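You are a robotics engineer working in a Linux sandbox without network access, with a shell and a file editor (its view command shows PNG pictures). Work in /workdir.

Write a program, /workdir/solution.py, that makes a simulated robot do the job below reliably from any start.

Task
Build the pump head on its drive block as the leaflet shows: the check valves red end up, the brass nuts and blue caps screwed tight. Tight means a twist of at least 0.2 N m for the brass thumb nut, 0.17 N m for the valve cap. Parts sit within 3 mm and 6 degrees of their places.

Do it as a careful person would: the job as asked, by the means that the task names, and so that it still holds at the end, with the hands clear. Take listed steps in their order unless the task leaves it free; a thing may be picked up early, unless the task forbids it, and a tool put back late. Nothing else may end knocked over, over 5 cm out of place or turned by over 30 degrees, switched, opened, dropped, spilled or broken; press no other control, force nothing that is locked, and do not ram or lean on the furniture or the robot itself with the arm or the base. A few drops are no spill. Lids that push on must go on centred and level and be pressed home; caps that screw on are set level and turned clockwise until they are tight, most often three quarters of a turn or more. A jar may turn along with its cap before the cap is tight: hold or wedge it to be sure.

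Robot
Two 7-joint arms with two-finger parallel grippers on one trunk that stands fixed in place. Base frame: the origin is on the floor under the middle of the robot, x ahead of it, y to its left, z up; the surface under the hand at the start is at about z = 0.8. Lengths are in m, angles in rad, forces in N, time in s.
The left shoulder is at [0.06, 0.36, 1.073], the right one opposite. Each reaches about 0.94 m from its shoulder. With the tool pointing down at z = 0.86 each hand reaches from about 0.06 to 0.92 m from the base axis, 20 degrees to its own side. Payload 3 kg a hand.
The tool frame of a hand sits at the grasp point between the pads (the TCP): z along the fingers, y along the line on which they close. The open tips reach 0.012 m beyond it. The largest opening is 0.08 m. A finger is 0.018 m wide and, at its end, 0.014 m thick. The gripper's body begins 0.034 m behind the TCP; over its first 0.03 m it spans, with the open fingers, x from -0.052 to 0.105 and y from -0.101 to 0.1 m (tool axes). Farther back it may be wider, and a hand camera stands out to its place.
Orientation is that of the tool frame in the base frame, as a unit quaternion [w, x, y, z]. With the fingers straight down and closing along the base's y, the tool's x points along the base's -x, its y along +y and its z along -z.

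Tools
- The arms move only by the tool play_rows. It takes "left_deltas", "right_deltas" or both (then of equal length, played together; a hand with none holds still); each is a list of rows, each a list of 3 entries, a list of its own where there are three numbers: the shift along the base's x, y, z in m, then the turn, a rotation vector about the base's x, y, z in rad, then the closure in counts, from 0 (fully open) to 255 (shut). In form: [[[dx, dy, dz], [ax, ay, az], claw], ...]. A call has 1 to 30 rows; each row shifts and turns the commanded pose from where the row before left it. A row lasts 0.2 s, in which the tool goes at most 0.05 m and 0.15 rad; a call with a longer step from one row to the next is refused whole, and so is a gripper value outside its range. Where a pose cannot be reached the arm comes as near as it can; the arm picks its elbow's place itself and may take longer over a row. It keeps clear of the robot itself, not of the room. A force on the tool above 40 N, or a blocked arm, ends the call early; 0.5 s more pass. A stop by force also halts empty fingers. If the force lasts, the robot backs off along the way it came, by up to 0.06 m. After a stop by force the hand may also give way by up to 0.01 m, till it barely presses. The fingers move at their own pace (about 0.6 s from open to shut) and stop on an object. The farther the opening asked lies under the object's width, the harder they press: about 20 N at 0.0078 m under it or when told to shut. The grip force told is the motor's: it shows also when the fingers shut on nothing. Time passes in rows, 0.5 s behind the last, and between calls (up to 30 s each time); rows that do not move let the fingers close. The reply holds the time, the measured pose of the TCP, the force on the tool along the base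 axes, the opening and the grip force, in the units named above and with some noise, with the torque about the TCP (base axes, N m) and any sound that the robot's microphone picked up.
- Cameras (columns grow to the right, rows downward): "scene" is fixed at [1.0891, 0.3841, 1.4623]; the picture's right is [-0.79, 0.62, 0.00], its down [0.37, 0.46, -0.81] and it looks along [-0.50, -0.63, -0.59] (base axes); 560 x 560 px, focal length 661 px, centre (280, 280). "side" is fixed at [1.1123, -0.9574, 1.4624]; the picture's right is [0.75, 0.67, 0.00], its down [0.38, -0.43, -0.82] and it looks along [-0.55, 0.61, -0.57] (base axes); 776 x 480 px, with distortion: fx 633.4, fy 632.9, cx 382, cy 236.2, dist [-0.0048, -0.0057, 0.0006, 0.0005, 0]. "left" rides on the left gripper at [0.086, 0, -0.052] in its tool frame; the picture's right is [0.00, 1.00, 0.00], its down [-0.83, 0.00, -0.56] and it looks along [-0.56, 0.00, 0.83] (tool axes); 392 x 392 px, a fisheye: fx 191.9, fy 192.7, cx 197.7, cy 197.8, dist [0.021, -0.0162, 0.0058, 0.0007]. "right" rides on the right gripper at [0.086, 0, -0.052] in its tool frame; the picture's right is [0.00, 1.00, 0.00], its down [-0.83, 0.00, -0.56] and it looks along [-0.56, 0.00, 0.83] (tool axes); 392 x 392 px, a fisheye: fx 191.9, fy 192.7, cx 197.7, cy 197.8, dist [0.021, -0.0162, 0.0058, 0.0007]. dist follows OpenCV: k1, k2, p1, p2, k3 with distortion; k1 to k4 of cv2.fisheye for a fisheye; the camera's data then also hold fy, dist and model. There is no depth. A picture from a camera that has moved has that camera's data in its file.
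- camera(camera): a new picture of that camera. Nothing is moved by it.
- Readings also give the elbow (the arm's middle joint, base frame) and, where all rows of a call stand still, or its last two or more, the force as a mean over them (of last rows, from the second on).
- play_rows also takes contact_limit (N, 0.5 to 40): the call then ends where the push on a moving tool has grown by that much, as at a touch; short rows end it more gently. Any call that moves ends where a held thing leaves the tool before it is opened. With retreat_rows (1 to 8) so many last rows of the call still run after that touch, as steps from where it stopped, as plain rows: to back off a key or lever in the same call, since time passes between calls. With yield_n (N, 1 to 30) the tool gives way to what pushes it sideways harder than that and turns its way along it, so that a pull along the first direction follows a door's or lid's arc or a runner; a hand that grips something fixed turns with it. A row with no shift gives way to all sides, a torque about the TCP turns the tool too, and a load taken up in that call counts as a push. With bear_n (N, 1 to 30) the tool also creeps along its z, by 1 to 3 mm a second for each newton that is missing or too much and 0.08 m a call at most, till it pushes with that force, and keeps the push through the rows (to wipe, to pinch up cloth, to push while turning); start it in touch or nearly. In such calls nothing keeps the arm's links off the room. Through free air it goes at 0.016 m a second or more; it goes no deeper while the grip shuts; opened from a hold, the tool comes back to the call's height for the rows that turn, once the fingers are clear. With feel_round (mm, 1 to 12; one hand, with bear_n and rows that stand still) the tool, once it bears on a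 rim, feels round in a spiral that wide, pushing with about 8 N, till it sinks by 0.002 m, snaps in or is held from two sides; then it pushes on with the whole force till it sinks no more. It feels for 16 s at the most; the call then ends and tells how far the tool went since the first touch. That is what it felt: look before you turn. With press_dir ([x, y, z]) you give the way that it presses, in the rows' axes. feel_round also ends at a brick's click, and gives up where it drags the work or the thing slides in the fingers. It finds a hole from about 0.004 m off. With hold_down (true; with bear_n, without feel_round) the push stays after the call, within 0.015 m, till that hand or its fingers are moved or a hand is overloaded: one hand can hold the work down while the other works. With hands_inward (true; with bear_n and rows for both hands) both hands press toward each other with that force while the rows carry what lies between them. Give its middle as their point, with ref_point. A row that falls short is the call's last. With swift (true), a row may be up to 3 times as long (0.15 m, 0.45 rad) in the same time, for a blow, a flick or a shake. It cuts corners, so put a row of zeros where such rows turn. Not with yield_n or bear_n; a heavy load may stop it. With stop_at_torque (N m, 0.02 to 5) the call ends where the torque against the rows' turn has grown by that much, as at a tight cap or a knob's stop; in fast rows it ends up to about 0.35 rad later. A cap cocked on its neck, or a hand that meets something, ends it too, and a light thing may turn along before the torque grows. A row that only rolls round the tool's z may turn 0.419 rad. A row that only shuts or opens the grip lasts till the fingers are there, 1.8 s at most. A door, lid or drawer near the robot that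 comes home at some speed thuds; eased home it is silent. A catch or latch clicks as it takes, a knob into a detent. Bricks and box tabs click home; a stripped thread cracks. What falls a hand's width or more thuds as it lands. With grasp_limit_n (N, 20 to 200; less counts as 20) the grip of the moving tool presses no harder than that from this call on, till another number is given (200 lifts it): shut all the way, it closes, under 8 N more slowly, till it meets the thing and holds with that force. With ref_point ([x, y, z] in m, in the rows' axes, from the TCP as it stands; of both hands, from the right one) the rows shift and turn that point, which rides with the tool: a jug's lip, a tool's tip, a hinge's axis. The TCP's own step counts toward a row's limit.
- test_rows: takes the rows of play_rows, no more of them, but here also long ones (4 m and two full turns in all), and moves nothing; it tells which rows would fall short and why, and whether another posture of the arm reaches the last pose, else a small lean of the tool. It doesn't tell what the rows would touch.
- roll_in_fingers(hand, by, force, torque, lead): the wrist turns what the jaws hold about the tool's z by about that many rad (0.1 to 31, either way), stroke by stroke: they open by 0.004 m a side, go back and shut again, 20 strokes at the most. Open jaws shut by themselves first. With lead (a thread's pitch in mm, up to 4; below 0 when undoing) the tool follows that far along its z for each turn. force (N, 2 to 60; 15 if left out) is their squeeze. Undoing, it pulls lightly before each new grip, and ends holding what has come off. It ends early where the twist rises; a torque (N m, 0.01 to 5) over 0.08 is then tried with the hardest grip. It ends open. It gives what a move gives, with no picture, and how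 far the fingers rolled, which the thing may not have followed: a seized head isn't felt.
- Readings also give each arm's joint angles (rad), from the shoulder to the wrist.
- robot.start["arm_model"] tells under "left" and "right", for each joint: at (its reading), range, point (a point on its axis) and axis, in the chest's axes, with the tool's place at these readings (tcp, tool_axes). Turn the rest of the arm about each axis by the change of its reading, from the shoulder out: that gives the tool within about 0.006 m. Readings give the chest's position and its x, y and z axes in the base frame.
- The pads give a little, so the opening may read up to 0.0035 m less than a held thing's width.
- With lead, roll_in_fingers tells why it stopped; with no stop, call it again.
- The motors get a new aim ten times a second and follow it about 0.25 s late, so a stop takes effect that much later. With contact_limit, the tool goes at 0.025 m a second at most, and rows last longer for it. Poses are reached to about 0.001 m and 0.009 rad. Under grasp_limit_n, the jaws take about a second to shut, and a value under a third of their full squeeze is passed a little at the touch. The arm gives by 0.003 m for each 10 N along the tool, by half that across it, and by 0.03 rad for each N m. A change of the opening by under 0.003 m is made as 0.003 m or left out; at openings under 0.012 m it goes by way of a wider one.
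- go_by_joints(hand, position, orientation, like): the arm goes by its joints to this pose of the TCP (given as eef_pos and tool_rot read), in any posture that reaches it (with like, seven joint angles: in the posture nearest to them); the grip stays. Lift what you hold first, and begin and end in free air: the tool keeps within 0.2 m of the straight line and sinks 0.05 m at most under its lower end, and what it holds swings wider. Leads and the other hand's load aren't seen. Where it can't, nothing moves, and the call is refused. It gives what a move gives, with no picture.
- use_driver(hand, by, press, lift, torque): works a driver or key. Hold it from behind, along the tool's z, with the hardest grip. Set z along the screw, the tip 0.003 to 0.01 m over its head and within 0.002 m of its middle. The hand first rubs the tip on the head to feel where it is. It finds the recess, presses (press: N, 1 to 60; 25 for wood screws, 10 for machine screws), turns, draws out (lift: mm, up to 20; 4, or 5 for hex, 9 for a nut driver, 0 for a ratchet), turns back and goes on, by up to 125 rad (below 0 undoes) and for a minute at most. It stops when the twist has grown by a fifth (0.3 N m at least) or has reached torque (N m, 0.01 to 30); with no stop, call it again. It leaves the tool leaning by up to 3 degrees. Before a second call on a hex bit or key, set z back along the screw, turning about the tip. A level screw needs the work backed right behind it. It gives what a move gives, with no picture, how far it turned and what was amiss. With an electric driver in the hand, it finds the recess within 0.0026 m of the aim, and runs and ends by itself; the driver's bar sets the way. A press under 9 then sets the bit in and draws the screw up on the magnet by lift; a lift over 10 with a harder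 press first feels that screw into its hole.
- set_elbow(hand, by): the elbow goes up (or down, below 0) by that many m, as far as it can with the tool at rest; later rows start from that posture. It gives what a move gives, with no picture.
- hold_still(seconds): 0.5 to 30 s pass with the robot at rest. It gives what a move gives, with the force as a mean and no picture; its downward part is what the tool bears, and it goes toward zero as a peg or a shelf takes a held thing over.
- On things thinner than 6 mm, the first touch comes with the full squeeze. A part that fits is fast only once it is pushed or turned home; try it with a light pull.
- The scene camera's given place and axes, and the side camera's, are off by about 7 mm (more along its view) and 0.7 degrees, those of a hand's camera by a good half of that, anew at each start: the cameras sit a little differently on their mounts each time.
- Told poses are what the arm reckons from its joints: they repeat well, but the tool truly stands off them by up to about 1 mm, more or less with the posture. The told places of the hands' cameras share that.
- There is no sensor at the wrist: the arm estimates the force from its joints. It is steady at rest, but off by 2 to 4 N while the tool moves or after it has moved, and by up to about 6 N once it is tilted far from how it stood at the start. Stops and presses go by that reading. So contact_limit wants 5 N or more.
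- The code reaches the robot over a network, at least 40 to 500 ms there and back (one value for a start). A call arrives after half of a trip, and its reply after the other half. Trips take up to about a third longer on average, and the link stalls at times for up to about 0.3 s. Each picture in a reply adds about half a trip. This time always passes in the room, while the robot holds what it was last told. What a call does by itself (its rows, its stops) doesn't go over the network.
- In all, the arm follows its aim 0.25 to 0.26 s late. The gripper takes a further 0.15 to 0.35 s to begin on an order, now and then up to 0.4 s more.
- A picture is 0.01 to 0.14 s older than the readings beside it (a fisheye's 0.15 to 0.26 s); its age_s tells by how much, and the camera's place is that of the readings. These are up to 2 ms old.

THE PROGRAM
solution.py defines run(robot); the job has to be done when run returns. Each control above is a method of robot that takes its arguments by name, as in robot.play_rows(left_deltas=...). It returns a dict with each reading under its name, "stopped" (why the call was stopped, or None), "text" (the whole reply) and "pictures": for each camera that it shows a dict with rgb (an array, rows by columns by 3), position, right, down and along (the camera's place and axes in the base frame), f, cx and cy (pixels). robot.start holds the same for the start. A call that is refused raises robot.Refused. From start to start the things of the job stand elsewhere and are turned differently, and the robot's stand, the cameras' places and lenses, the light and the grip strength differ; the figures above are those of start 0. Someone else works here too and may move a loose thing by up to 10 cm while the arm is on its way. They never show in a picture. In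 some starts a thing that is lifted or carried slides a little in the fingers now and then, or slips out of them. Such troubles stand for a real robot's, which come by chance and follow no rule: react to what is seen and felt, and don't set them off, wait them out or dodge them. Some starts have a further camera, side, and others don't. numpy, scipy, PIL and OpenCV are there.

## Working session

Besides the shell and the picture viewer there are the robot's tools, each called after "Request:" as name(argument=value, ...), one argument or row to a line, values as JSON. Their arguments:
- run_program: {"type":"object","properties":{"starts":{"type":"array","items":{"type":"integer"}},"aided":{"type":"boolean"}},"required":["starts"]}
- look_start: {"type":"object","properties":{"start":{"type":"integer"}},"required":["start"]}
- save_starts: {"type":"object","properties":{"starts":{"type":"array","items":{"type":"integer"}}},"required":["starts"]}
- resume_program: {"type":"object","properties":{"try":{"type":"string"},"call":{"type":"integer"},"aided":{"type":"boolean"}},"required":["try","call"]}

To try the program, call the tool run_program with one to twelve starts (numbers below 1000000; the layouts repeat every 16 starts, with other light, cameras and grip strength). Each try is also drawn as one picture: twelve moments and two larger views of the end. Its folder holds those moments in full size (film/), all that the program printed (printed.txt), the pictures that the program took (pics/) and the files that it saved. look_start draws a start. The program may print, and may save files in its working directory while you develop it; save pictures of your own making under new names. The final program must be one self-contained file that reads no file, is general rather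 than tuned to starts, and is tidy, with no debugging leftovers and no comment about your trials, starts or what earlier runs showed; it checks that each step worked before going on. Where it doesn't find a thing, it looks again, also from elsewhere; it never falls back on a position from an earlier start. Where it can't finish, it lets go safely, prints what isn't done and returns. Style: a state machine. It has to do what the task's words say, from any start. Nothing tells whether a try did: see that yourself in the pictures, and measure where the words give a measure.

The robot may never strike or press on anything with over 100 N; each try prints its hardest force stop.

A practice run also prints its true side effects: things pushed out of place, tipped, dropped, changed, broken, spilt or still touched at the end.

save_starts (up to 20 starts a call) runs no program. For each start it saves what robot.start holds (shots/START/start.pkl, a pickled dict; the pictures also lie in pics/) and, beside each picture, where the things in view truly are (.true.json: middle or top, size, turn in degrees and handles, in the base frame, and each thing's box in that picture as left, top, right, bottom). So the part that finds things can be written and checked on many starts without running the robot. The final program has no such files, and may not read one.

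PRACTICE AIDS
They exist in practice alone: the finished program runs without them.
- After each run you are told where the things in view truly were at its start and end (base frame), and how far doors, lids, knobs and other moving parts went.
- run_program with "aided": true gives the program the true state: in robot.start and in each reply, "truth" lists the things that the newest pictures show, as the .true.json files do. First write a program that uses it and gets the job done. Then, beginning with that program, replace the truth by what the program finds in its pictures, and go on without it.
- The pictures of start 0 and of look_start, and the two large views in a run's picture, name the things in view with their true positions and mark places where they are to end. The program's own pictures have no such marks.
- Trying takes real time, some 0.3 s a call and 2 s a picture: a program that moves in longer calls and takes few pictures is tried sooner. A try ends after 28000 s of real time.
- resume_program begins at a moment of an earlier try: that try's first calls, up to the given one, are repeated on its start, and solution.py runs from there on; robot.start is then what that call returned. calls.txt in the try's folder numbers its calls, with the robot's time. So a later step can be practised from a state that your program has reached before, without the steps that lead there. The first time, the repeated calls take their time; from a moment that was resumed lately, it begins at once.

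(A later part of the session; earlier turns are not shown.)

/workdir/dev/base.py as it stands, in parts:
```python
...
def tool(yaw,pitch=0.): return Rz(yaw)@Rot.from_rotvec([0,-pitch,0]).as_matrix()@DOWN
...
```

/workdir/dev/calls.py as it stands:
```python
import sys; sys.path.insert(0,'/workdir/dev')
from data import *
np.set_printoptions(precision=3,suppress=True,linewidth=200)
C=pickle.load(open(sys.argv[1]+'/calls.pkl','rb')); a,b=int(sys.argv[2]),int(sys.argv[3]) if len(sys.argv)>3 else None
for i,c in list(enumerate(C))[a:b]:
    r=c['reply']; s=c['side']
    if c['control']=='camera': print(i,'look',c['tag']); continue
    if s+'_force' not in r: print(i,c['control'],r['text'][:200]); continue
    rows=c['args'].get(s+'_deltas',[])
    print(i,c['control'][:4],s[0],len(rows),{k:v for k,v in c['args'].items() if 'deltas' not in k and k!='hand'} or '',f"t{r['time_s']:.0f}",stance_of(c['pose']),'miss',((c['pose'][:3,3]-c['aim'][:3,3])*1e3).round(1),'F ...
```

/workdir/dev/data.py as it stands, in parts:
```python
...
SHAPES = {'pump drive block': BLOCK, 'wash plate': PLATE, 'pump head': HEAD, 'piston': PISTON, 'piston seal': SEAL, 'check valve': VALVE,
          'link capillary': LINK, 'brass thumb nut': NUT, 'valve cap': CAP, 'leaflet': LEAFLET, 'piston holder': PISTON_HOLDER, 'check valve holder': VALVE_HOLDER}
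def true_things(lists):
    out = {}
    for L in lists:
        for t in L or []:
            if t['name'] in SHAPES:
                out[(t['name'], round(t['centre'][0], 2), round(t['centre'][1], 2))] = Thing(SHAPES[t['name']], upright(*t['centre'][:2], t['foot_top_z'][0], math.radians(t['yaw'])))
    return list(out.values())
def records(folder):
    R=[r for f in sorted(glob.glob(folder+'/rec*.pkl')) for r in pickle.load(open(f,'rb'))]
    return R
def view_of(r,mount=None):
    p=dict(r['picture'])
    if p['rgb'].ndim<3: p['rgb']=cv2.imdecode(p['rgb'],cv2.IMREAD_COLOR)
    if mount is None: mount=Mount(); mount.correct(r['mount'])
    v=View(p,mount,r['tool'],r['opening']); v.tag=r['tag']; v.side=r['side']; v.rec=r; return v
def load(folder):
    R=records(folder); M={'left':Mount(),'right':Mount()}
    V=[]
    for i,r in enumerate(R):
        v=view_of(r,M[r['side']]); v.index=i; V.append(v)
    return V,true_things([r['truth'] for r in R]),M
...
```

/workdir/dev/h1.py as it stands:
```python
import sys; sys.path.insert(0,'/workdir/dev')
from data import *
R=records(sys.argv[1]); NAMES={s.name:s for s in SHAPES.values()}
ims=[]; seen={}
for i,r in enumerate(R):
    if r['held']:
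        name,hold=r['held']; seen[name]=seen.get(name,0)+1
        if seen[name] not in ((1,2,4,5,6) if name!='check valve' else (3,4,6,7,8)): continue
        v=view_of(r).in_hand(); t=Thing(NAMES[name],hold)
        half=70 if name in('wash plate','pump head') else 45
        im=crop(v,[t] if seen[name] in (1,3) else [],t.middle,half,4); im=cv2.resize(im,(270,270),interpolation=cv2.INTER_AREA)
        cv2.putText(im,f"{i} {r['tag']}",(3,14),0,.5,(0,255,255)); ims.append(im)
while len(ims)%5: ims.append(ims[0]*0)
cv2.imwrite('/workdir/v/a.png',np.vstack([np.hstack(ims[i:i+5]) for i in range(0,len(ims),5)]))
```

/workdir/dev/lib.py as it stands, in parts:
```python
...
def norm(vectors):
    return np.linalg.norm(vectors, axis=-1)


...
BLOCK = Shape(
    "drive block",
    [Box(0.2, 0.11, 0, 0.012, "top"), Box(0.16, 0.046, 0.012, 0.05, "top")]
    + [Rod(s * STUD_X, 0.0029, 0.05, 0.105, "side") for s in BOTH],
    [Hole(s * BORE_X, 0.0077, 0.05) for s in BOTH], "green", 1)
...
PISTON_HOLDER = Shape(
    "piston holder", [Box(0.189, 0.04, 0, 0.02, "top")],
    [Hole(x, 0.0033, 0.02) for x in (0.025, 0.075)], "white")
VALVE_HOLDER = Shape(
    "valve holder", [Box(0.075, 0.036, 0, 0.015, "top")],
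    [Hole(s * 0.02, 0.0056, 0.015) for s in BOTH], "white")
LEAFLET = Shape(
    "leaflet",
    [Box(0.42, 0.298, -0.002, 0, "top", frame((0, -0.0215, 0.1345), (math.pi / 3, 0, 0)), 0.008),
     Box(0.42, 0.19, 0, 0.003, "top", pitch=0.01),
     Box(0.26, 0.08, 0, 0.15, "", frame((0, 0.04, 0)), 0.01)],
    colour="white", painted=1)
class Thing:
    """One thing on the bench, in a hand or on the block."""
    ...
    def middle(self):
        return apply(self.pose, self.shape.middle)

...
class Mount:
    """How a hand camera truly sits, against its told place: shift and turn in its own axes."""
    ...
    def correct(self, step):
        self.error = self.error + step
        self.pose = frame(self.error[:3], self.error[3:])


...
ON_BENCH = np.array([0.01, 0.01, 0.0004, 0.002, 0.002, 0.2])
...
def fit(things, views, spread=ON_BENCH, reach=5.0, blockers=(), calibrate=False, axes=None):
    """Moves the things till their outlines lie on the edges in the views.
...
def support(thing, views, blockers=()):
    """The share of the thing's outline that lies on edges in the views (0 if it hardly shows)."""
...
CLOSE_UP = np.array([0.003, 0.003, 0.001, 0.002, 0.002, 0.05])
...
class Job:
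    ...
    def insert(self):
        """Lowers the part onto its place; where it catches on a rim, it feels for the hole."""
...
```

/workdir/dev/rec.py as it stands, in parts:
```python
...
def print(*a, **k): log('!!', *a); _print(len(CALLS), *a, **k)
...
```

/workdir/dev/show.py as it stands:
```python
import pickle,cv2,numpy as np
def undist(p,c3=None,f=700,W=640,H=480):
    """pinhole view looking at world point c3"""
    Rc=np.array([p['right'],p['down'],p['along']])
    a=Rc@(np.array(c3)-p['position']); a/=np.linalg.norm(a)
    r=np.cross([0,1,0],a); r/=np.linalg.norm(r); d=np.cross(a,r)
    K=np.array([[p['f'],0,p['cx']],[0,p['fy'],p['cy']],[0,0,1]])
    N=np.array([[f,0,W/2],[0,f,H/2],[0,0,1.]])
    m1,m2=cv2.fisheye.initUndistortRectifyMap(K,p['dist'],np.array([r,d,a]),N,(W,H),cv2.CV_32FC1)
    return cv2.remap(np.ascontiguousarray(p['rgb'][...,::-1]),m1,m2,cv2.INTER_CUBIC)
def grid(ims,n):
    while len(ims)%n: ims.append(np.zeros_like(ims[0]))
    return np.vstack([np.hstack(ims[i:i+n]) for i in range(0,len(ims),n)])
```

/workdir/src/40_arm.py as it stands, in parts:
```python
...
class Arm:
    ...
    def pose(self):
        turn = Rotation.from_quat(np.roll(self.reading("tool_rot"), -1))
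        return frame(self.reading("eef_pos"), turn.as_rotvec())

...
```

```bash
cd /workdir; for s in 2 3 7 9 13; do echo "== $s"; grep -E '!!| hold ' runs/024_start$s/log.txt | cut -c1-200 | awk '{print}' | sed -e 's/sup.*<true/ <true/' | head -70; done
```

```text
== 2
 101   hold [0.19 0.13 0.36]  <true [-0.2  0.3  1.9] z0.831 yaw97 tilt1>
 101 !! pick: the piston has slid in the fingers
 103   hold [0.   0.05 0.01]  <true [-0.6 -2.4  5.7] z0.82 yaw98 tilt4>
 122   hold [0.33 0.06 0.56]  <true [-0.5 -0.2  1.9] z0.831 yaw97 tilt1>
 124   hold [0.14 0.37 0.26]  <true [-0.   0.3  1.3] z0.93 yaw75 tilt1>
 124 !! carry: the piston has slid in the fingers
 126   hold [-0.06 -0.05 -0.05]  <true [ 0.2 -0.   3.7] z0.819 yaw75 tilt1>
 144   hold [0.06 0.39 0.15]  <true [0.1 0.  1.5] z0.825 yaw75 tilt0>
 146   hold [0.05 0.08 0.15]  <true [ 0.4 -0.2  2. ] z0.932 yaw75 tilt0>
 148   hold [ 0.1  -0.06  0.26]  <true [0.4 0.  2. ] z0.932 yaw75 tilt0>
 150   hold [ 0.05 -0.01  0.12]  <true [-0.1 -0.3  1.3] z0.932 yaw75 tilt0>
 154   hold [0.05 0.04 0.13]  <true [0.6 0.3 1.9] z0.855 yaw75 tilt0>
 156   hold [0.1  0.4  0.16]  <true [0.4 0.4 2.3] z0.837 yaw75 tilt0>
 179   hold [0.19 0.46 0.37]  <true [ 0.2 -1.4  2.4] z0.825 yaw98 tilt0>
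 181   hold [ 0.2  -0.06  0.35]  <true [-0.5 -1.2  1.8] z0.931 yaw60 tilt0>
 183   hold [0.24 0.   0.31]  <true [-0.7 -0.7  2.1] z0.931 yaw60 tilt0>
 185   hold [ 0.25 -0.09  0.42]  <true [-0.6 -1.2  3. ] z0.932 yaw60 tilt0>
 190   hold [ 0.24 -0.09  0.36]  <true [-0.4 -1.1  2.6] z0.856 yaw60 tilt0>
 192   hold [0.18 0.02 0.35]  <true [-1.2 -1.3  2.3] z0.838 yaw60 tilt1>
 192 !! insert: the piston has slid in the fingers
 194   hold [ 0.09  0.09 -0.1 ]  <true [-5.3 -5.3  7.9] z0.822 yaw59 tilt1>
 205 !! the piston is not where it was
 215 !! no piston is known
 248 !! no piston is known
 281 !! no piston is known
 315 !! no piston is known
 317 !! not done: a piston is not fitted
 317 !! not done: a wash plate is not fitted
 317 !! not done: a piston seal is not fitted
 317 !! not done: a piston seal is not fitted
 317 !! not done: a pump head is not fitted
 317 !! not done: a brass thumb nut is not fitted
 317 !! not done: a brass thumb nut is not fitted
 317 !! not done: a check valve is not fitted
 317 !! not done: a check valve is not fitted
 317 !! not done: a valve cap is not fitted
 317 !! not done: a valve cap is not fitted
 317 !! not done: a link capillary is not fitted
== 3
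  96   hold [-0.06 -0.01 -0.  ]  <true [ 0.4 -0.4  2.3] z0.831 yaw81 tilt1>
  98   hold [0.13 0.29 0.23]  <true [0.1 0.2 1.8] z0.931 yaw62 tilt1>
 100   hold [0.36 0.21 0.66]  <true [-0.4 -0.5  1.7] z0.931 yaw63 tilt1>
 102   hold [0.11 0.38 0.24]  <true [ 0.  -0.6  2.1] z0.931 yaw63 tilt1>
 106   hold [0.1  0.38 0.18]  <true [ 0.5 -0.3  2.1] z0.855 yaw63 tilt1>
 106 !! insert: the piston has slid in the fingers
 108   hold [ 0.05 -0.24 -0.02]  <true [-3.8 -8.2 12.6] z0.826 yaw63 tilt14>
 108 !! set_down: the piston has slid in the fingers
 110   hold [ 0.01  0.   -0.  ]  <true [-0.1 -1.5  4.7] z0.82 yaw63 tilt2>
 131   hold [0.29 0.33 0.65]  <true [-0.  -0.4  1.6] z0.824 yaw63 tilt0>
 133   hold [ 0.38 -0.08  0.65]  <true [0.2 0.2 1.9] z0.93 yaw63 tilt0>
 135   hold [0.26 0.04 0.53]  <true [ 0.3 -0.2  2.4] z0.931 yaw63 tilt0>
 137   hold [0.31 0.17 0.58]  <true [0.  0.1 1.7] z0.93 yaw63 tilt0>
 140   hold [ 0.38 -0.01  0.59]  <true [ 1.  -0.2  2.6] z0.856 yaw63 tilt0>
 142   hold [0.06 0.03 0.11]  <true [0.8 0.  1.8] z0.837 yaw63 tilt0>
 166   hold [0.   0.21 0.09]  <true [ 0.3 -0.3  1.4] z0.83 yaw81 tilt1>
 166 !! pick: the piston has slid in the fingers
 168   hold [-0.07  0.18 -0.01]  <true [-0.1 -0.2  3.5] z0.819 yaw81 tilt2>
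 186   hold [-0.06  0.47  0.07]  <true [ 0.  -0.3  2.3] z0.824 yaw81 tilt1>
 186 !! pick: the piston has slid in the fingers
 188   hold [ 0.02 -0.06 -0.03]  <true [ 0.2 -3.   4.9] z0.82 yaw81 tilt4>
 198 !! the piston is not where it was
 225   hold [0.03 0.46 0.2 ]  <true [-0.4 -0.2  1.4] z0.825 yaw82 tilt0>
 227   hold [0.11 0.21 0.19]  <true [ 0.7 -0.1  2.1] z0.931 yaw48 tilt1>
 229   hold [ 0.05 -0.03  0.13]  <true [ 0.2 -0.4  1.8] z0.931 yaw48 tilt1>
 231   hold [0.06 0.18 0.11]  <true [-0.  -0.7  1.7] z0.931 yaw48 tilt1>
 231 !! carry: the piston has slid in the fingers
 233   hold [0.11 0.04 0.01]  <true [-1.  -3.3  6.7] z0.82 yaw48 tilt6>
 243 !! the piston is not where it was
 268   hold [0.33 0.43 0.7 ]  <true [ 0.2 -0.1  2.2] z0.825 yaw48 tilt0>
 270   hold [0.37 0.22 0.67]  <true [ 0.8 -0.1  2.4] z0.931 yaw51 tilt0>
 272   hold [0.38 0.04 0.71]  <true [ 1.  -0.3  2. ] z0.931 yaw51 tilt0>
 274   hold [0.36 0.21 0.64]  <true [0.8 0.4 1.8] z0.931 yaw51 tilt0>
 279   hold [ 0.13 -0.13  0.23]  <true [ 0.4 -0.6  2.7] z0.855 yaw51 tilt0>
 279 !! insert: the piston has slid in the fingers
 281   hold [ 0.09 -0.37  0.05]  <true [-3.4 -8.8 13.1] z0.828 yaw51 tilt14>
 281 !! set_down: the piston has slid in the fingers
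 283   hold [-0.03  0.04 -0.02]  <true [-0.4 -1.2  4.3] z0.819 yaw51 tilt2>
 302   hold [-0.    0.44  0.13]  <true [-0.1  0.1  1.5] z0.825 yaw51 tilt1>
 304   hold [0.4  0.11 0.69]  <true [ 0.7 -0.1  1.8] z0.93 yaw51 tilt1>
 306   hold [0.01 0.15 0.05]  <true [ 0.6 -0.4  1.6] z0.93 yaw52 tilt0>
 308   hold [-0.    0.13  0.03]  <true [0.9 0.  1.9] z0.93 yaw52 tilt0>
 312   hold [-0.01 -0.   -0.04]  <true [ 0.8 -0.7  1.8] z0.854 yaw52 tilt0>
 312 !! insert: the piston has slid in the fingers
 314   hold [ 0.06 -0.27  0.02]  <true [-4.4 -9.1 14.1] z0.828 yaw51 tilt15>
 314 !! set_down: the piston has slid in the fingers
 316   hold [-0.02 -0.   -0.03]  <true [-0.  -1.1  3.9] z0.819 yaw52 tilt3>
 334   hold [0.24 0.48 0.54]  <true [-0.1 -0.8  1.9] z0.825 yaw52 tilt0>
 336   hold [0.3  0.02 0.54]  <true [ 0.8 -0.7  2.6] z0.932 yaw52 tilt0>
 338   hold [0.31 0.   0.59]  <true [ 0.1 -0.5  2.7] z0.932 yaw52 tilt0>
 340   hold [0.29 0.03 0.53]  <true [ 0.6 -0.8  1.8] z0.931 yaw52 tilt0>
 343   hold [ 0.05 -0.18  0.09]  <true [0.1 0.  2.6] z0.855 yaw52 tilt0>
 343 !! insert: the piston has slid in the fingers
 348 !! not done: a piston is not fitted
 348 !! not done: a wash plate is not fitted
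 348 !! not done: a piston seal is not fitted
 348 !! not done: a piston seal is not fitted
 348 !! not done: a pump head is not fitted
 348 !! not done: a brass thumb nut is not fitted
 348 !! not done: a brass thumb nut is not fitted
 348 !! not done: a check valve is not fitted
 348 !! not done: a check valve is not fitted
 348 !! not done: a valve cap is not fitted
 348 !! not done: a valve cap is not fitted
 348 !! not done: a link capillary is not fitted
== 7
  99   hold [-0.01 -0.14  0.14]  <true [-0.5  0.3  1.7] z0.831 yaw93 tilt1>
 101   hold [0.32 0.3  0.62]  <true [-0.1  0.9  2. ] z0.931 yaw74 tilt1>
 103   hold [0.25 0.17 0.61]  <true [-0.9  0.1  1.8] z0.931 yaw74 tilt1>
 105   hold [0.26 0.4  0.62]  <true [-0.5  0.3  2.3] z0.931 yaw74 tilt1>
 109   hold [0.21 0.4  0.57]  <true [-0.5  0.4  1.8] z0.855 yaw74 tilt1>
 111   hold [0.18 0.33 0.36]  <true [-0.6  0.3  2.3] z0.837 yaw74 tilt1>
 134   hold [0.04 0.02 0.21]  <true [-0.3  0.9  1.6] z0.83 yaw93 tilt1>
 135 !! carry: the right arm did not get through (stopped in row 5 (right hand): the held thing left the tool; the commanded pose is now the measured one)
 147 !! no piston is known
 180 !! no piston is known
 213 !! no piston is known
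 249 !! no piston is known
 285 !! no piston is known
 287 !! not done: a piston is not fitted
 287 !! not done: a wash plate is not fitted
 287 !! not done: a piston seal is not fitted
 287 !! not done: a piston seal is not fitted
 287 !! not done: a pump head is not fitted
 287 !! not done: a brass thumb nut is not fitted
 287 !! not done: a brass thumb nut is not fitted
 287 !! not done: a check valve is not fitted
 287 !! not done: a check valve is not fitted
 287 !! not done: a valve cap is not fitted
 287 !! not done: a valve cap is not fitted
 287 !! not done: a link capillary is not fitted
== 9
 103   hold [0.31 0.33 0.56]  <true [-0.2 -1.3  1.6] z0.831 yaw95 tilt1>
 104 !! carry: the right arm did not get through (stopped in row 7 (right hand): the held thing left the tool; the commanded pose is now the measured one)
 130   hold [0.24 0.32 0.42]  <true [-0.3 -1.6  1.5] z0.831 yaw94 tilt1>
 132   hold [0.28 0.17 0.54]  <true [-0.7 -1.3  1.3] z0.932 yaw78 tilt1>
 134   hold [0.2  0.35 0.28]  <true [ 0.2 -1.9  1.5] z0.932 yaw78 tilt1>
 136   hold [0.3  0.16 0.61]  <true [-0.3 -1.5  1.9] z0.932 yaw78 tilt1>
 142   hold [-0.03  0.27  0.07]  <true [-0.5 -1.   1.7] z0.855 yaw78 tilt1>
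 144   hold [ 0.    0.58 -0.04]  <true [-0.2 -1.5  1.4] z0.836 yaw78 tilt1>
 153 !! no piston is known
 186 !! no piston is known
 220 !! no piston is known
 254 !! no piston is known
 287 !! no piston is known
 289 !! not done: a piston is not fitted
 289 !! not done: a wash plate is not fitted
 289 !! not done: a piston seal is not fitted
 289 !! not done: a piston seal is not fitted
 289 !! not done: a pump head is not fitted
 289 !! not done: a brass thumb nut is not fitted
 289 !! not done: a brass thumb nut is not fitted
 289 !! not done: a check valve is not fitted
 289 !! not done: a check valve is not fitted
 289 !! not done: a valve cap is not fitted
 289 !! not done: a valve cap is not fitted
 289 !! not done: a link capillary is not fitted
== 13
  95   hold [ 0.15 -0.33  0.27]  <true [0.8 0.5 0.7] z0.831 yaw94 tilt1>
  97   hold [0.17 0.42 0.29]  <true [ 0.4 -0.3  0.9] z0.931 yaw97 tilt1>
  97 !! carry: the piston has slid in the fingers
  99   hold [-0.08 -0.12  0.01]  <true [ 0.8 -0.2  3.2] z0.818 yaw97 tilt1>
 118   hold [ 0.2  -0.04  0.49]  <true [0.  0.  2.2] z0.825 yaw98 tilt1>
 120   hold [0.34 0.19 0.53]  <true [ 0.2 -0.4  2.1] z0.932 yaw113 tilt1>
 122   hold [ 0.2  -0.15  0.31]  <true [-0.   0.2  2.2] z0.932 yaw113 tilt1>
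 124   hold [ 0.03  0.13 -0.  ]  <true [0.1 0.  1.8] z0.932 yaw113 tilt1>
 129   hold [ 0.22 -0.18  0.32]  <true [-0.  -0.1  2.4] z0.855 yaw113 tilt1>
 131   hold [0.15 0.2  0.28]  <true [ 0.2 -0.5  2.5] z0.837 yaw113 tilt1>
 131 !! insert: the piston has slid in the fingers
 133   hold [-0.01 -0.2   0.  ]  <true [ -1.7 -11.8  18.2] z0.832 yaw115 tilt17>
 143 !! the piston is not where it was
 170   hold [ 0.12 -0.14  0.16]  <true [ 0.5 -0.2  1.8] z0.831 yaw94 tilt1>
 170 !! pick: the piston has slid in the fingers
 172   hold [-0.09  0.22  0.02]  <true [-0.3 -3.6  4.7] z0.819 yaw94 tilt5>
 193   hold [-0.08  0.16  0.07]  <true [0.4 0.6 1.8] z0.825 yaw94 tilt0>
 193 !! pick: the piston has slid in the fingers
 195   hold [-0.06  0.19 -0.  ]  <true [ 0.9 -5.5  6. ] z0.821 yaw94 tilt3>
 205 !! the piston is not where it was
 232   hold [-0.    0.33  0.15]  <true [-0.3  0.4  1.8] z0.825 yaw94 tilt1>
 232 !! pick: the piston has slid in the fingers
 234   hold [0.01 0.03 0.01]  <true [ 0.8 -6.5  6.9] z0.821 yaw94 tilt2>
 244 !! the piston is not where it was
 269   hold [0.02 0.07 0.17]  <true [ 0.5 -0.2  1.3] z0.825 yaw94 tilt0>
 269 !! pick: the piston has slid in the fingers
 271   hold [-0.03  0.19  0.01]  <true [ 0.4 -6.8  6.4] z0.821 yaw94 tilt2>
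 276 !! not done: a piston is not fitted
 276 !! not done: a piston is not fitted
 276 !! not done: a wash plate is not fitted
 276 !! not done: a piston seal is not fitted
 276 !! not done: a piston seal is not fitted
 276 !! not done: a pump head is not fitted
 276 !! not done: a brass thumb nut is not fitted
 276 !! not done: a brass thumb nut is not fitted
 276 !! not done: a check valve is not fitted
 276 !! not done: a check valve is not fitted
 276 !! not done: a valve cap is not fitted
 276 !! not done: a valve cap is not fitted
 276 !! not done: a link capillary is not fitted
```

```bash
cd /workdir; python3 dev/calls.py runs/024_start7 128 140; python3 dev/calls.py runs/024_start9 97 108; python3 - <<'E'
import pickle
for s,i in ((7,134),(9,103)):
    C=pickle.load(open(f'runs/024_start{s}/calls.pkl','rb'))
    print(C[i]['reply']['text'][:900]); print(C[i]['args'])
    for c in C[i:i+12]:
        for t in c['reply'].get('truth') or []:
            if t['name']=='piston': print(c['control'],t['centre'],t['tilt'],t['yaw'],t['foot_top_z'])
E
```

```text
128 play r 9 {'contact_limit': 7} t264 [ 0.54  -0.007  0.842 -1.773  0.003  0.   ] miss [ -0.3   0.  -39.3] F [-1.3, -1.0, 0.3] w 0.0304 q  
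129 play r 1  t265 [ 0.54  -0.007  0.842 -1.773  0.003  0.   ] miss [-0.3  0.   0.7] F [-1.2, -1.0, 0.3] w 0.0304 q  
130 look pick
131 play r 1  t266 [ 0.54  -0.007  0.842 -1.773  0.003  0.   ] miss [-0.2  0.   0.8] F [-0.2, -1.1, 1.2] w 0.013 q  
132 play r 4  t268 [ 0.539 -0.007  0.866 -1.773  0.003  0.   ] miss [-0.7 -0.3 25. ] F [-0.9, -0.6, 0.2] w 0.013 q  
133 look pick
134 play r 15  t271 [ 0.581 -0.038  0.908 -1.827  0.006  0.001] miss [ 40.7 -31.1  41.8] F [-1.6, -0.6, 0.5] w 0.0 q  stopped in row 5 (right hand): the held thing left the tool; the commanded pose is now the
135 play r 6  t273 [ 0.58  -0.037  0.958 -1.826  0.006  0.001] miss [-0.7  0.4 49.9] F [-1.2, -1.0, -0.3] w 0.0 q  
136 play r 1  t275 [ 0.58  -0.037  0.958 -1.826  0.006  0.001] miss [-0.7  0.5 -0.2] F [-1.2, -1.0, -0.3] w 0.0796 q  
137 play r 6  t277 [ 0.598  0.027  0.925 -1.831  0.298  0.002] miss [ 17.1  65.  -33.1] F [-1.0, -1.2, 0.4] w 0.0796 q  
138 look search
139 play r 5  t280 [ 0.654  0.085  0.924 -1.831  0.298  0.002] miss [56.  57.6 -0.5] F [-1.0, -1.5, 1.1] w 0.0796 q  
97 play r 2  t222 [ 0.606 -0.047  0.841 -1.739 -0.003  0.005] miss [ 0.6  0.3 -0.2] F [-1.5, 0.0, -1.7] w 0.0309 q  
98 play r 2  t223 [ 0.606 -0.047  0.842 -1.748 -0.007 -0.002] miss [-0.1 -0.1  0.9] F [-1.4, -0.6, 0.6] w 0.0309 q  
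99 look pick
100 play r 1  t225 [ 0.606 -0.047  0.842 -1.748 -0.007 -0.002] miss [-0.1 -0.1  0.5] F [-0.3, 0.1, -0.2] w 0.0132 q  
101 play r 4  t226 [ 0.605 -0.047  0.867 -1.748 -0.007 -0.002] miss [-0.6  0.4 25.7] F [-1.3, -0.7, -0.8] w 0.0132 q  
102 look pick
103 play r 15  t230 [ 0.609 -0.051  0.969 -1.755 -0.003 -0.003] miss [  3.   -4.1 102.6] F [0.1, 0.0, -0.4] w 0.0 q  stopped in row 7 (right hand): the held thing left the tool; the commanded pose is now the
104 play r 6  t232 [ 0.608 -0.051  1.019 -1.755 -0.003 -0.003] miss [-0.4  0.4 50.1] F [-1.4, -1.3, -0.4] w 0.0 q  
105 play r 1  t234 [ 0.609 -0.051  1.019 -1.755 -0.003 -0.003] miss [-0.3  0.4  0. ] F [-1.3, -1.1, -0.4] w 0.08 q  
106 play r 6  t236 [ 0.62   0.015  0.965 -1.756  0.302  0.002] miss [ 11.4  66.4 -54.2] F [0.0, 0.7, 0.1] w 0.08 q  
107 look search
time_s: 270.8
left_eef_pos: [0.4606, 0.5501, 1.1807]
left_tool_rot: [0.002, 0.0, 1.0, -0.001]
left_force: [-0.2, -0.9, 1.4]
left_ft_torque: [0.1, -0.13, 0.02]
left_grip_width: 0.0799
left_gripper_force: 0.0
left_joint angles: [-0.305, -0.374, -0.119, 2.178, -0.042, 1.332, -0.407]
left_elbow: [0.0201, 0.3578, 1.3971]
right_eef_pos: [0.5807, -0.0377, 0.908]
right_tool_rot: [-0.002, -0.611, 0.792, -0.002]
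right_force: [-1.6, -0.6, 0.5]
right_ft_torque: [0.02, -0.39, -0.08]
right_grip_width: 0.0
right_gripper_force: 23.8
right_joint angles: [0.483, 0.398, 0.077, 1.972, -0.047, 0.777, -0.728]
right_elbow: [0.233, -0.262, 1.3329]
right joints allow a turn about the tool's z of: [3.491, -3.491]
chest position: [-0.0002, 0.0001, 1.0731]
chest axes: [[1.0, 0.0, 0.0], [0.0, 1.0, 0.0001], [0.0, -0.0001, 1.0]]
stopped in row 5 (right hand): the held thing left the tool; the commanded pose is now the
{'right_deltas': [[[0.0, 0.0, 0.015802812650695053], [0.0, 0.0, 0.0], 255], [[0.0, 0.0, 0.015802812650695164], [0.0, 0.0, 0.0], 255], [[0.0, 0.0, 0.0], [0.0, 0.0, 0.0], 255], [[0.030665468296970477, -0.0228995955455656, 0.00767581773993975], [-2.4966237315331394e-20, 8.486444579719679e-20, -0.037051752941555015], 255], [[0.030665468296970366, -0.022899595545565598, 0.00767581773993975], [-1.301477122112198e-19, 4.8683896277257166e-21, -0.03705175294155533], 255], [[0.030665468296970477, -0.022899595545565588, 0.007675817739939861], [1.2629654510770843e-19, -7.915853132654072e-20, -0.037051752941555126], 255], [[0.030665468296970366, -0.022899595545565615, 0.00767581773993975], [-8.62965338634186e-20, 1.0450538901278875e-19, -0.03705175294155513], 255], [[0.030665468296970477, -0.0228995955455656, 0.00767581773993975], [5.2682032231707865e-20, -4.8620172602321165e-20, -0.0370517529415549], 255], [[0.030665468296970366, -0.022899595545565588, 0.00767581773993975], [-4.939518407412547e-21, 3.379251108144189e-20, -0.03705175294155489], 255], [[0.030665468296970477, -0.022899595545565615, 0.007675817739939861], [3.318564845094339e-20, -3.12019846683297e-20, -0.037051752941555466], 255], [[0.030665468296970477, -0.022899595545565615, 0.00767581773993975], [-3.326739237287152e-20, 2.487053744319096e-20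, -0.03705175294155488], 255], [[0.030665468296970366, -0.022899595545565588, 0.00767581773993975], [3.7845317151416915e-20, -8.59498722293427e-20, -0.037051752941555265], 255], [[0.0, 0.0, 0.0], [0.0, 0.0, 0.0], 255], [[0.0, 0.0, 0.0], [0.0, 0.0, 0.0], 255], [[0.0, 0.0, 0.0], [0.0, 0.0, 0.0], 255]]}
play_rows [0.703, -0.256, 0.859] 0 70.0 [0.826, 0.892]
play_rows [0.545, -0.033, 0.827] 90 0.0 [0.817, 0.837]
play_rows [0.703, -0.256, 0.859] 0 70.0 [0.826, 0.892]
play_rows [0.545, -0.033, 0.827] 90 -1.0 [0.817, 0.837]
play_rows [0.703, -0.256, 0.859] 0 70.0 [0.826, 0.892]
play_rows [0.545, -0.033, 0.827] 90 -1.0 [0.817, 0.837]
play_rows [0.703, -0.256, 0.859] 0 70.0 [0.826, 0.892]
play_rows [0.545, -0.033, 0.827] 90 -1.0 [0.817, 0.837]
camera [0.703, -0.256, 0.859] 0 70.0 [0.826, 0.892]
camera [0.545, -0.033, 0.827] 90 -1.0 [0.817, 0.837]
play_rows [0.703, -0.256, 0.859] 0 70.0 [0.826, 0.892]
play_rows [0.545, -0.033, 0.827] 90 -1.0 [0.817, 0.837]
camera [0.703, -0.256, 0.859] 0 70.0 [0.826, 0.892]
camera [0.545, -0.033, 0.827] 90 -1.0 [0.817, 0.837]
play_rows [0.703, -0.256, 0.859] 0 70.0 [0.826, 0.892]
play_rows [0.545, -0.033, 0.827] 90 -1.0 [0.817, 0.837]
camera [0.703, -0.256, 0.859] 0 70.0 [0.826, 0.892]
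camera [0.545, -0.033, 0.827] 90 -1.0 [0.817, 0.837]
play_rows [0.703, -0.256, 0.859] 0 70.0 [0.826, 0.892]
play_rows [0.545, -0.033, 0.827] 90 -1.0 [0.817, 0.837]
camera [0.703, -0.256, 0.859] 0 70.0 [0.826, 0.892]
camera [0.545, -0.033, 0.827] 90 -1.0 [0.817, 0.837]
play_rows [0.703, -0.256, 0.859] 0 70.0 [0.826, 0.892]
play_rows [0.545, -0.033, 0.827] 90 -1.0 [0.817, 0.837]
time_s: 229.8
left_eef_pos: [0.4594, 0.55, 1.1807]
left_tool_rot: [-0.001, -0.003, 1.0, -0.002]
left_force: [0.2, -2.8, 0.8]
left_ft_torque: [0.24, -0.14, -0.11]
left_grip_width: 0.08
left_gripper_force: 0.1
left_joint angles: [-0.178, -0.382, -0.229, 2.178, -0.084, 1.34, -0.365]
left_elbow: [0.014, 0.371, 1.3959]
right_eef_pos: [0.6088, -0.0513, 0.9688]
right_tool_rot: [0.0, -0.639, 0.769, 0.002]
right_force: [0.1, 0.0, -0.4]
right_ft_torque: [-0.1, 0.07, 0.01]
right_grip_width: 0.0
right_gripper_force: 20.5
right_joint angles: [0.358, 0.356, 0.168, 1.866, -0.068, 0.929, -0.829]
right_elbow: [0.23, -0.2819, 1.3412]
right joints allow a turn about the tool's z of: [2.967, -3.316]
chest position: [-0.0001, -0.0, 1.0731]
chest axes: [[1.0, 0.0, 0.0001], [0.0, 1.0, 0.0001], [-0.0001, -0.0001, 1.0]]
heard: thud
stopped in row 7 (right hand): the held thing left the tool; the commanded pose i
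{'right_deltas': [[[0.0, 0.0, 0.020269693691210233], [0.0, 0.0, 0.0], 255], [[0.0, 0.0, 0.020269693691210233], [0.0, 0.0, 0.0], 255], [[0.0, 0.0, 0.020269693691210344], [0.0, 0.0, 0.0], 255], [[0.0, 0.0, 0.020269693691210233], [0.0, 0.0, 0.0], 255], [[0.0, 0.0, 0.020269693691210233], [0.0, 0.0, 0.0], 255], [[0.0, 0.0, 0.0], [0.0, 0.0, 0.0], 255], [[0.0263804451747377, -0.027338257016742917, -5.55955901723193e-05], [-3.647148291676493e-17, 7.2157697678876e-18, -0.048034777348309556], 255], [[0.0263804451747377, -0.027338257016742917, -5.5595590172208276e-05], [-3.597118939564782e-17, 8.954227106466485e-18, -0.048034777348309604], 255], [[0.026380445174737588, -0.027338257016742903, -5.5595590172208276e-05], [-3.543258127491012e-17, 1.0825982261545609e-17, -0.0480347773483098], 255], [[0.0263804451747377, -0.027338257016742917, -5.55955901723193e-05], [-3.467205999238308e-17, 1.2181871707017756e-17, -0.04803477734830944], 255], [[0.0263804451747377, -0.027338257016742917, -5.55955901723193e-05], [-3.460959679450886e-17, 1.3963084866977796e-17, -0.04803477734830896], 255], [[0.0263804451747377, -0.027338257016742917, -5.5595590172208276e-05], [-3.3532065296929103e-17, 1.542967035688555e-17, -0.04803477734830961], 255], [[0.0, 0.0, 0.0], [0.0, 0.0, 0.0], 255], [[0.0, 0.0, 0.0], [0.0, 0.0, 0.0], 255], [[0.0, 0.0, 0.0], [0.0, 0.0, 0.0], 255]]}
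play_rows [0.611, -0.064, 0.827] 89 -77.0 [0.817, 0.837]
play_rows [0.602, -0.004, 0.839] 0 95.0 [0.806, 0.872]
play_rows [0.611, -0.064, 0.827] 89 -77.0 [0.817, 0.837]
play_rows [0.602, -0.004, 0.839] 0 95.0 [0.806, 0.872]
play_rows [0.611, -0.064, 0.827] 89 -77.0 [0.817, 0.837]
play_rows [0.602, -0.004, 0.839] 0 95.0 [0.806, 0.872]
play_rows [0.611, -0.064, 0.827] 89 -77.0 [0.817, 0.837]
play_rows [0.602, -0.004, 0.839] 0 95.0 [0.806, 0.872]
camera [0.611, -0.064, 0.827] 89 -77.0 [0.817, 0.837]
camera [0.602, -0.004, 0.839] 0 95.0 [0.806, 0.872]
play_rows [0.611, -0.064, 0.827] 89 -77.0 [0.817, 0.837]
play_rows [0.602, -0.004, 0.839] 0 95.0 [0.806, 0.872]
camera [0.611, -0.064, 0.827] 89 -77.0 [0.817, 0.837]
camera [0.602, -0.004, 0.839] 0 95.0 [0.806, 0.872]
play_rows [0.611, -0.064, 0.827] 89 -77.0 [0.817, 0.837]
play_rows [0.602, -0.004, 0.839] 0 95.0 [0.806, 0.872]
camera [0.611, -0.064, 0.827] 89 -77.0 [0.817, 0.837]
camera [0.602, -0.004, 0.839] 0 95.0 [0.806, 0.872]
play_rows [0.611, -0.064, 0.827] 89 -77.0 [0.817, 0.837]
play_rows [0.602, -0.004, 0.839] 0 95.0 [0.806, 0.872]
camera [0.611, -0.064, 0.827] 89 -77.0 [0.817, 0.837]
camera [0.602, -0.004, 0.839] 0 95.0 [0.806, 0.872]
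play_rows [0.611, -0.064, 0.827] 89 -77.0 [0.817, 0.837]
play_rows [0.602, -0.004, 0.839] 0 95.0 [0.806, 0.872]
```

```bash
cd /workdir; cp -r src old/src_b; cat > dev/z1.py <<'E'
import sys; sys.path.insert(0,'/workdir/dev')
from data import *
NAMES={s.name:s for s in SHAPES.values()}
for s in sys.argv[1:]:
    R=records(f'runs/024_start{s}')[:75]
    T0=true_things([r['truth'] for r in R[:36]]); B=[t for t in T0 if t.shape is BLOCK][0]
    for pin in (0,1):
        M={'left':Mount(),'right':Mount()}
        for side in M:
            vs=[view_of(r,M[side]) for r in R if r['side']==side and r['tag']=='calibrate']
            M[side].correct([r for r in R if r['side']==side and r['tag']=='sweep'][0]['mount'])
            b=Thing(BLOCK,B.pose.copy()); oth=[t for t in T0 if t.shape is LEAFLET]
            sp=ON_BENCH.copy()
            if pin: sp[2]=1e-5
            for reach in (9,4,3): fit([b],vs,sp,reach=reach,blockers=oth,calibrate=True)
            print(s,'pin',pin,side,'block',((b.pose-B.pose)[:3,3]*1e3).round(1),'mount',(M[side].error*1e3).round(1),'sup',round(support(b,vs,oth),3))
        # groups of approach views
        i=0; out=[]
        while i<len(R):
            if R[i]['tag'] in('approach','inspect'):
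                j=i
                while j<len(R) and R[j]['tag']==R[i]['tag']: j+=1
                vs=[view_of(r,M[r['side']]) for r in R[i:j]]; T=true_things([R[j-1]['truth']])
                t=min([t for t in T if t.shape not in (PISTON_HOLDER,VALVE_HOLDER) and (R[i]['tag']=='inspect')==(t.shape is BLOCK)],key=lambda t:norm(t.middle[:2]-vs[-1].tool[:2,3]))
                f=Thing(t.shape,t.pose.copy()); sp=CLOSE_UP.copy(); sp[2]=.003
                fit([f],vs,sp,blockers=[o for o in T if o is not t]); out.append(f"{t.shape.name[-6:]}{((f.pose-t.pose)[:3,3]*1e3).round(1)}")
                i=j
            else: i+=1
        print('   ',' '.join(out))
E
export OMP_NUM_THREADS=1; timeout 550 python3 dev/z1.py 15 2 7 9 13
```

```text
15 pin 0 left block [-0.4 -2.  -0.8] mount [ 3.4  1.4 -6.3 -6.2 11.6  4.1] sup 0.699
15 pin 0 right block [-0.2 -0.3 -0.9] mount [-0.1  2.  -5.   7.5 -2.3  3.3] sup 0.753
    piston[-0.3  0.3 -1.2]  block[-0.1 -0.1 -0.9] piston[-0.5 -0.1 -0.9] piston[-0.7  0.2 -1.8]  block[-0.2 -0.6 -0.8]  plate[-0.  -0.5 -0.1]
15 pin 1 left block [-0.7 -1.8  0. ] mount [ 3.4  1.8 -7.  -6.2 11.6  4. ] sup 0.697
15 pin 1 right block [-0.2 -0.2 -0. ] mount [-0.1  2.4 -5.7  7.4 -2.1  2.9] sup 0.752
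    piston[-0.3  0.3 -0.3]  block[-0.1 -0.1 -0. ] piston[-0.6 -0.1 -0.1] piston[-0.7  0.2 -1. ]  block[-0.3 -0.6  0.1]  plate[-0.  -0.5  0.8]
2 pin 0 left block [-0.   0.6 -0.1] mount [-0.9  3.7  5.9  4.9  3.9 -0.3] sup 0.739
2 pin 0 right block [-0.8  0.5  0.4] mount [ 1.4  2.6 -5.5 -3.8  0.7 -0.1] sup 0.753
    piston[-0.5  0.   0.1] piston[-0.1  0.9 -0.2] piston[-0.7 -0.2 -0.5]  block[-0.5  0.8  0.9] piston[-0.   0.9 -0.5]  valve[-0.5  0.8 -0.6]
2 pin 1 left block [-0.   0.7  0. ] mount [-0.9  3.8  5.7  4.9  3.8 -0.3] sup 0.739
2 pin 1 right block [-0.8  0.5  0. ] mount [ 1.4  2.4 -5.2 -3.8  0.8 -0.2] sup 0.753
    piston[-0.5  0.1 -0.3] piston[-0.1  0.9 -0.6] piston[-0.7 -0.2 -0.9]  block[-0.5  0.8  0.5] piston[-0.   0.9 -0.9]  valve[-0.5  0.8 -0.9]
7 pin 0 left block [-0.1 -0.6  0. ] mount [-0.1  3.3 -4.3  5.4  2.6 -1. ] sup 0.724
7 pin 0 right block [-0.1 -0.2  0.1] mount [-2.6  1.3 -1.6 -8.4  5.1 -5.7] sup 0.737
    piston[-0.1 -0.2 -0.8]  block[-0.3  0.   0.1] piston[ 0.  -0.6 -1.1]
7 pin 1 left block [-0.1 -0.6  0. ] mount [-0.1  3.3 -4.3  5.4  2.6 -0.9] sup 0.724
7 pin 1 right block [-0.1 -0.2  0. ] mount [-2.6  1.2 -1.5 -8.4  5.1 -5.7] sup 0.737
    piston[-0.1 -0.2 -0.9]  block[-0.3  0.   0.1] piston[ 0.  -0.6 -1.1]
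9 pin 0 left block [ 0.1 -0.5  0.4] mount [  0.5  -1.  -15.4   1.3   7.5  -6.6] sup 0.711
9 pin 0 right block [-0.7  0.6  0.7] mount [ 1.8  2.2 -5.3  2.4  2.6 -1.3] sup 0.76
    piston[-0.2  0.8 -0.3] piston[-0.6  1.6  0. ]  block[-0.8  0.7  1.4]
9 pin 1 left block [ 0.2 -0.5  0. ] mount [  0.5  -1.2 -15.1   1.3   8.   -7.2] sup 0.71
9 pin 1 right block [-0.7  0.6  0. ] mount [ 1.7  1.9 -4.7  2.4  2.7 -1.5] sup 0.757
    piston[-0.2  0.9 -1.1] piston[-0.6  1.6 -0.6]  block[-0.8  0.7  0.7]
13 pin 0 left block [0.5 0.8 0.9] mount [-2.4  1.7 -2.2 -2.3  5.   4.6] sup 0.721
13 pin 0 right block [-1.6  0.6 -0.6] mount [ 4.5  5.  -5.  -2.9  2.6  3.5] sup 0.76
    piston[-1.  -0.3 -0.4] piston[-0.9 -0.  -2. ] piston[-0.6 -2.7  0.2] piston[-0.8 -0.1 -1.2] piston[-1.  -0.7 -1.5]  valve[-1.4 -0.1 -1.1]
13 pin 1 left block [0.5 0.8 0. ] mount [-2.4  1.2 -1.4 -2.3  5.   4.6] sup 0.721
13 pin 1 right block [-1.6  0.6 -0. ] mount [ 4.5  5.3 -5.5 -3.   2.6  3.5] sup 0.758
    piston[-0.9 -0.3  0.1] piston[-0.9 -0.  -1.4] piston[-0.7 -3.3  1. ] piston[-0.8 -0.1 -0.6] piston[-1.  -0.7 -0.9]  valve[-1.4  0.1 -0.7]
```

```bash
cd /workdir; cat > dev/s1.py <<'E'
import sys; sys.path.insert(0,'/workdir/dev')
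from data import *
NAMES={s.name:s for s in SHAPES.values()}
# collect held views whose true hold is unchanged since the pick: (reference view, later views)
groups=[]
for s in (15,2,3,7,9,13):
    R=records(f'runs/024_start{s}'); g=None
    for i,r in enumerate(R):
        if r['held'] and r['tag']=='pick':
            g=dict(start=s,name=r['held'][0],hold=r['held'][1],before=R[i-1],recs=[r],idx=[i]); groups.append(g)
        elif r['held'] and g: g['recs'].append(r); g['idx'].append(i)
for g in groups:
    for r in g['recs']+[g['before']]: r['truth']=None
pickle.dump(groups,open('v/held.pkl','wb'))
import collections; print(collections.Counter(g['name'] for g in groups), sum(len(g['recs']) for g in groups))
E
export OMP_NUM_THREADS=1; python3 dev/s1.py; python3 dev/h1.py runs/024_start15
```

```text
Counter({'piston': 25, 'check valve': 7, 'piston seal': 4, 'brass thumb nut': 3, 'wash plate': 1, 'pump head': 1}) 176
```

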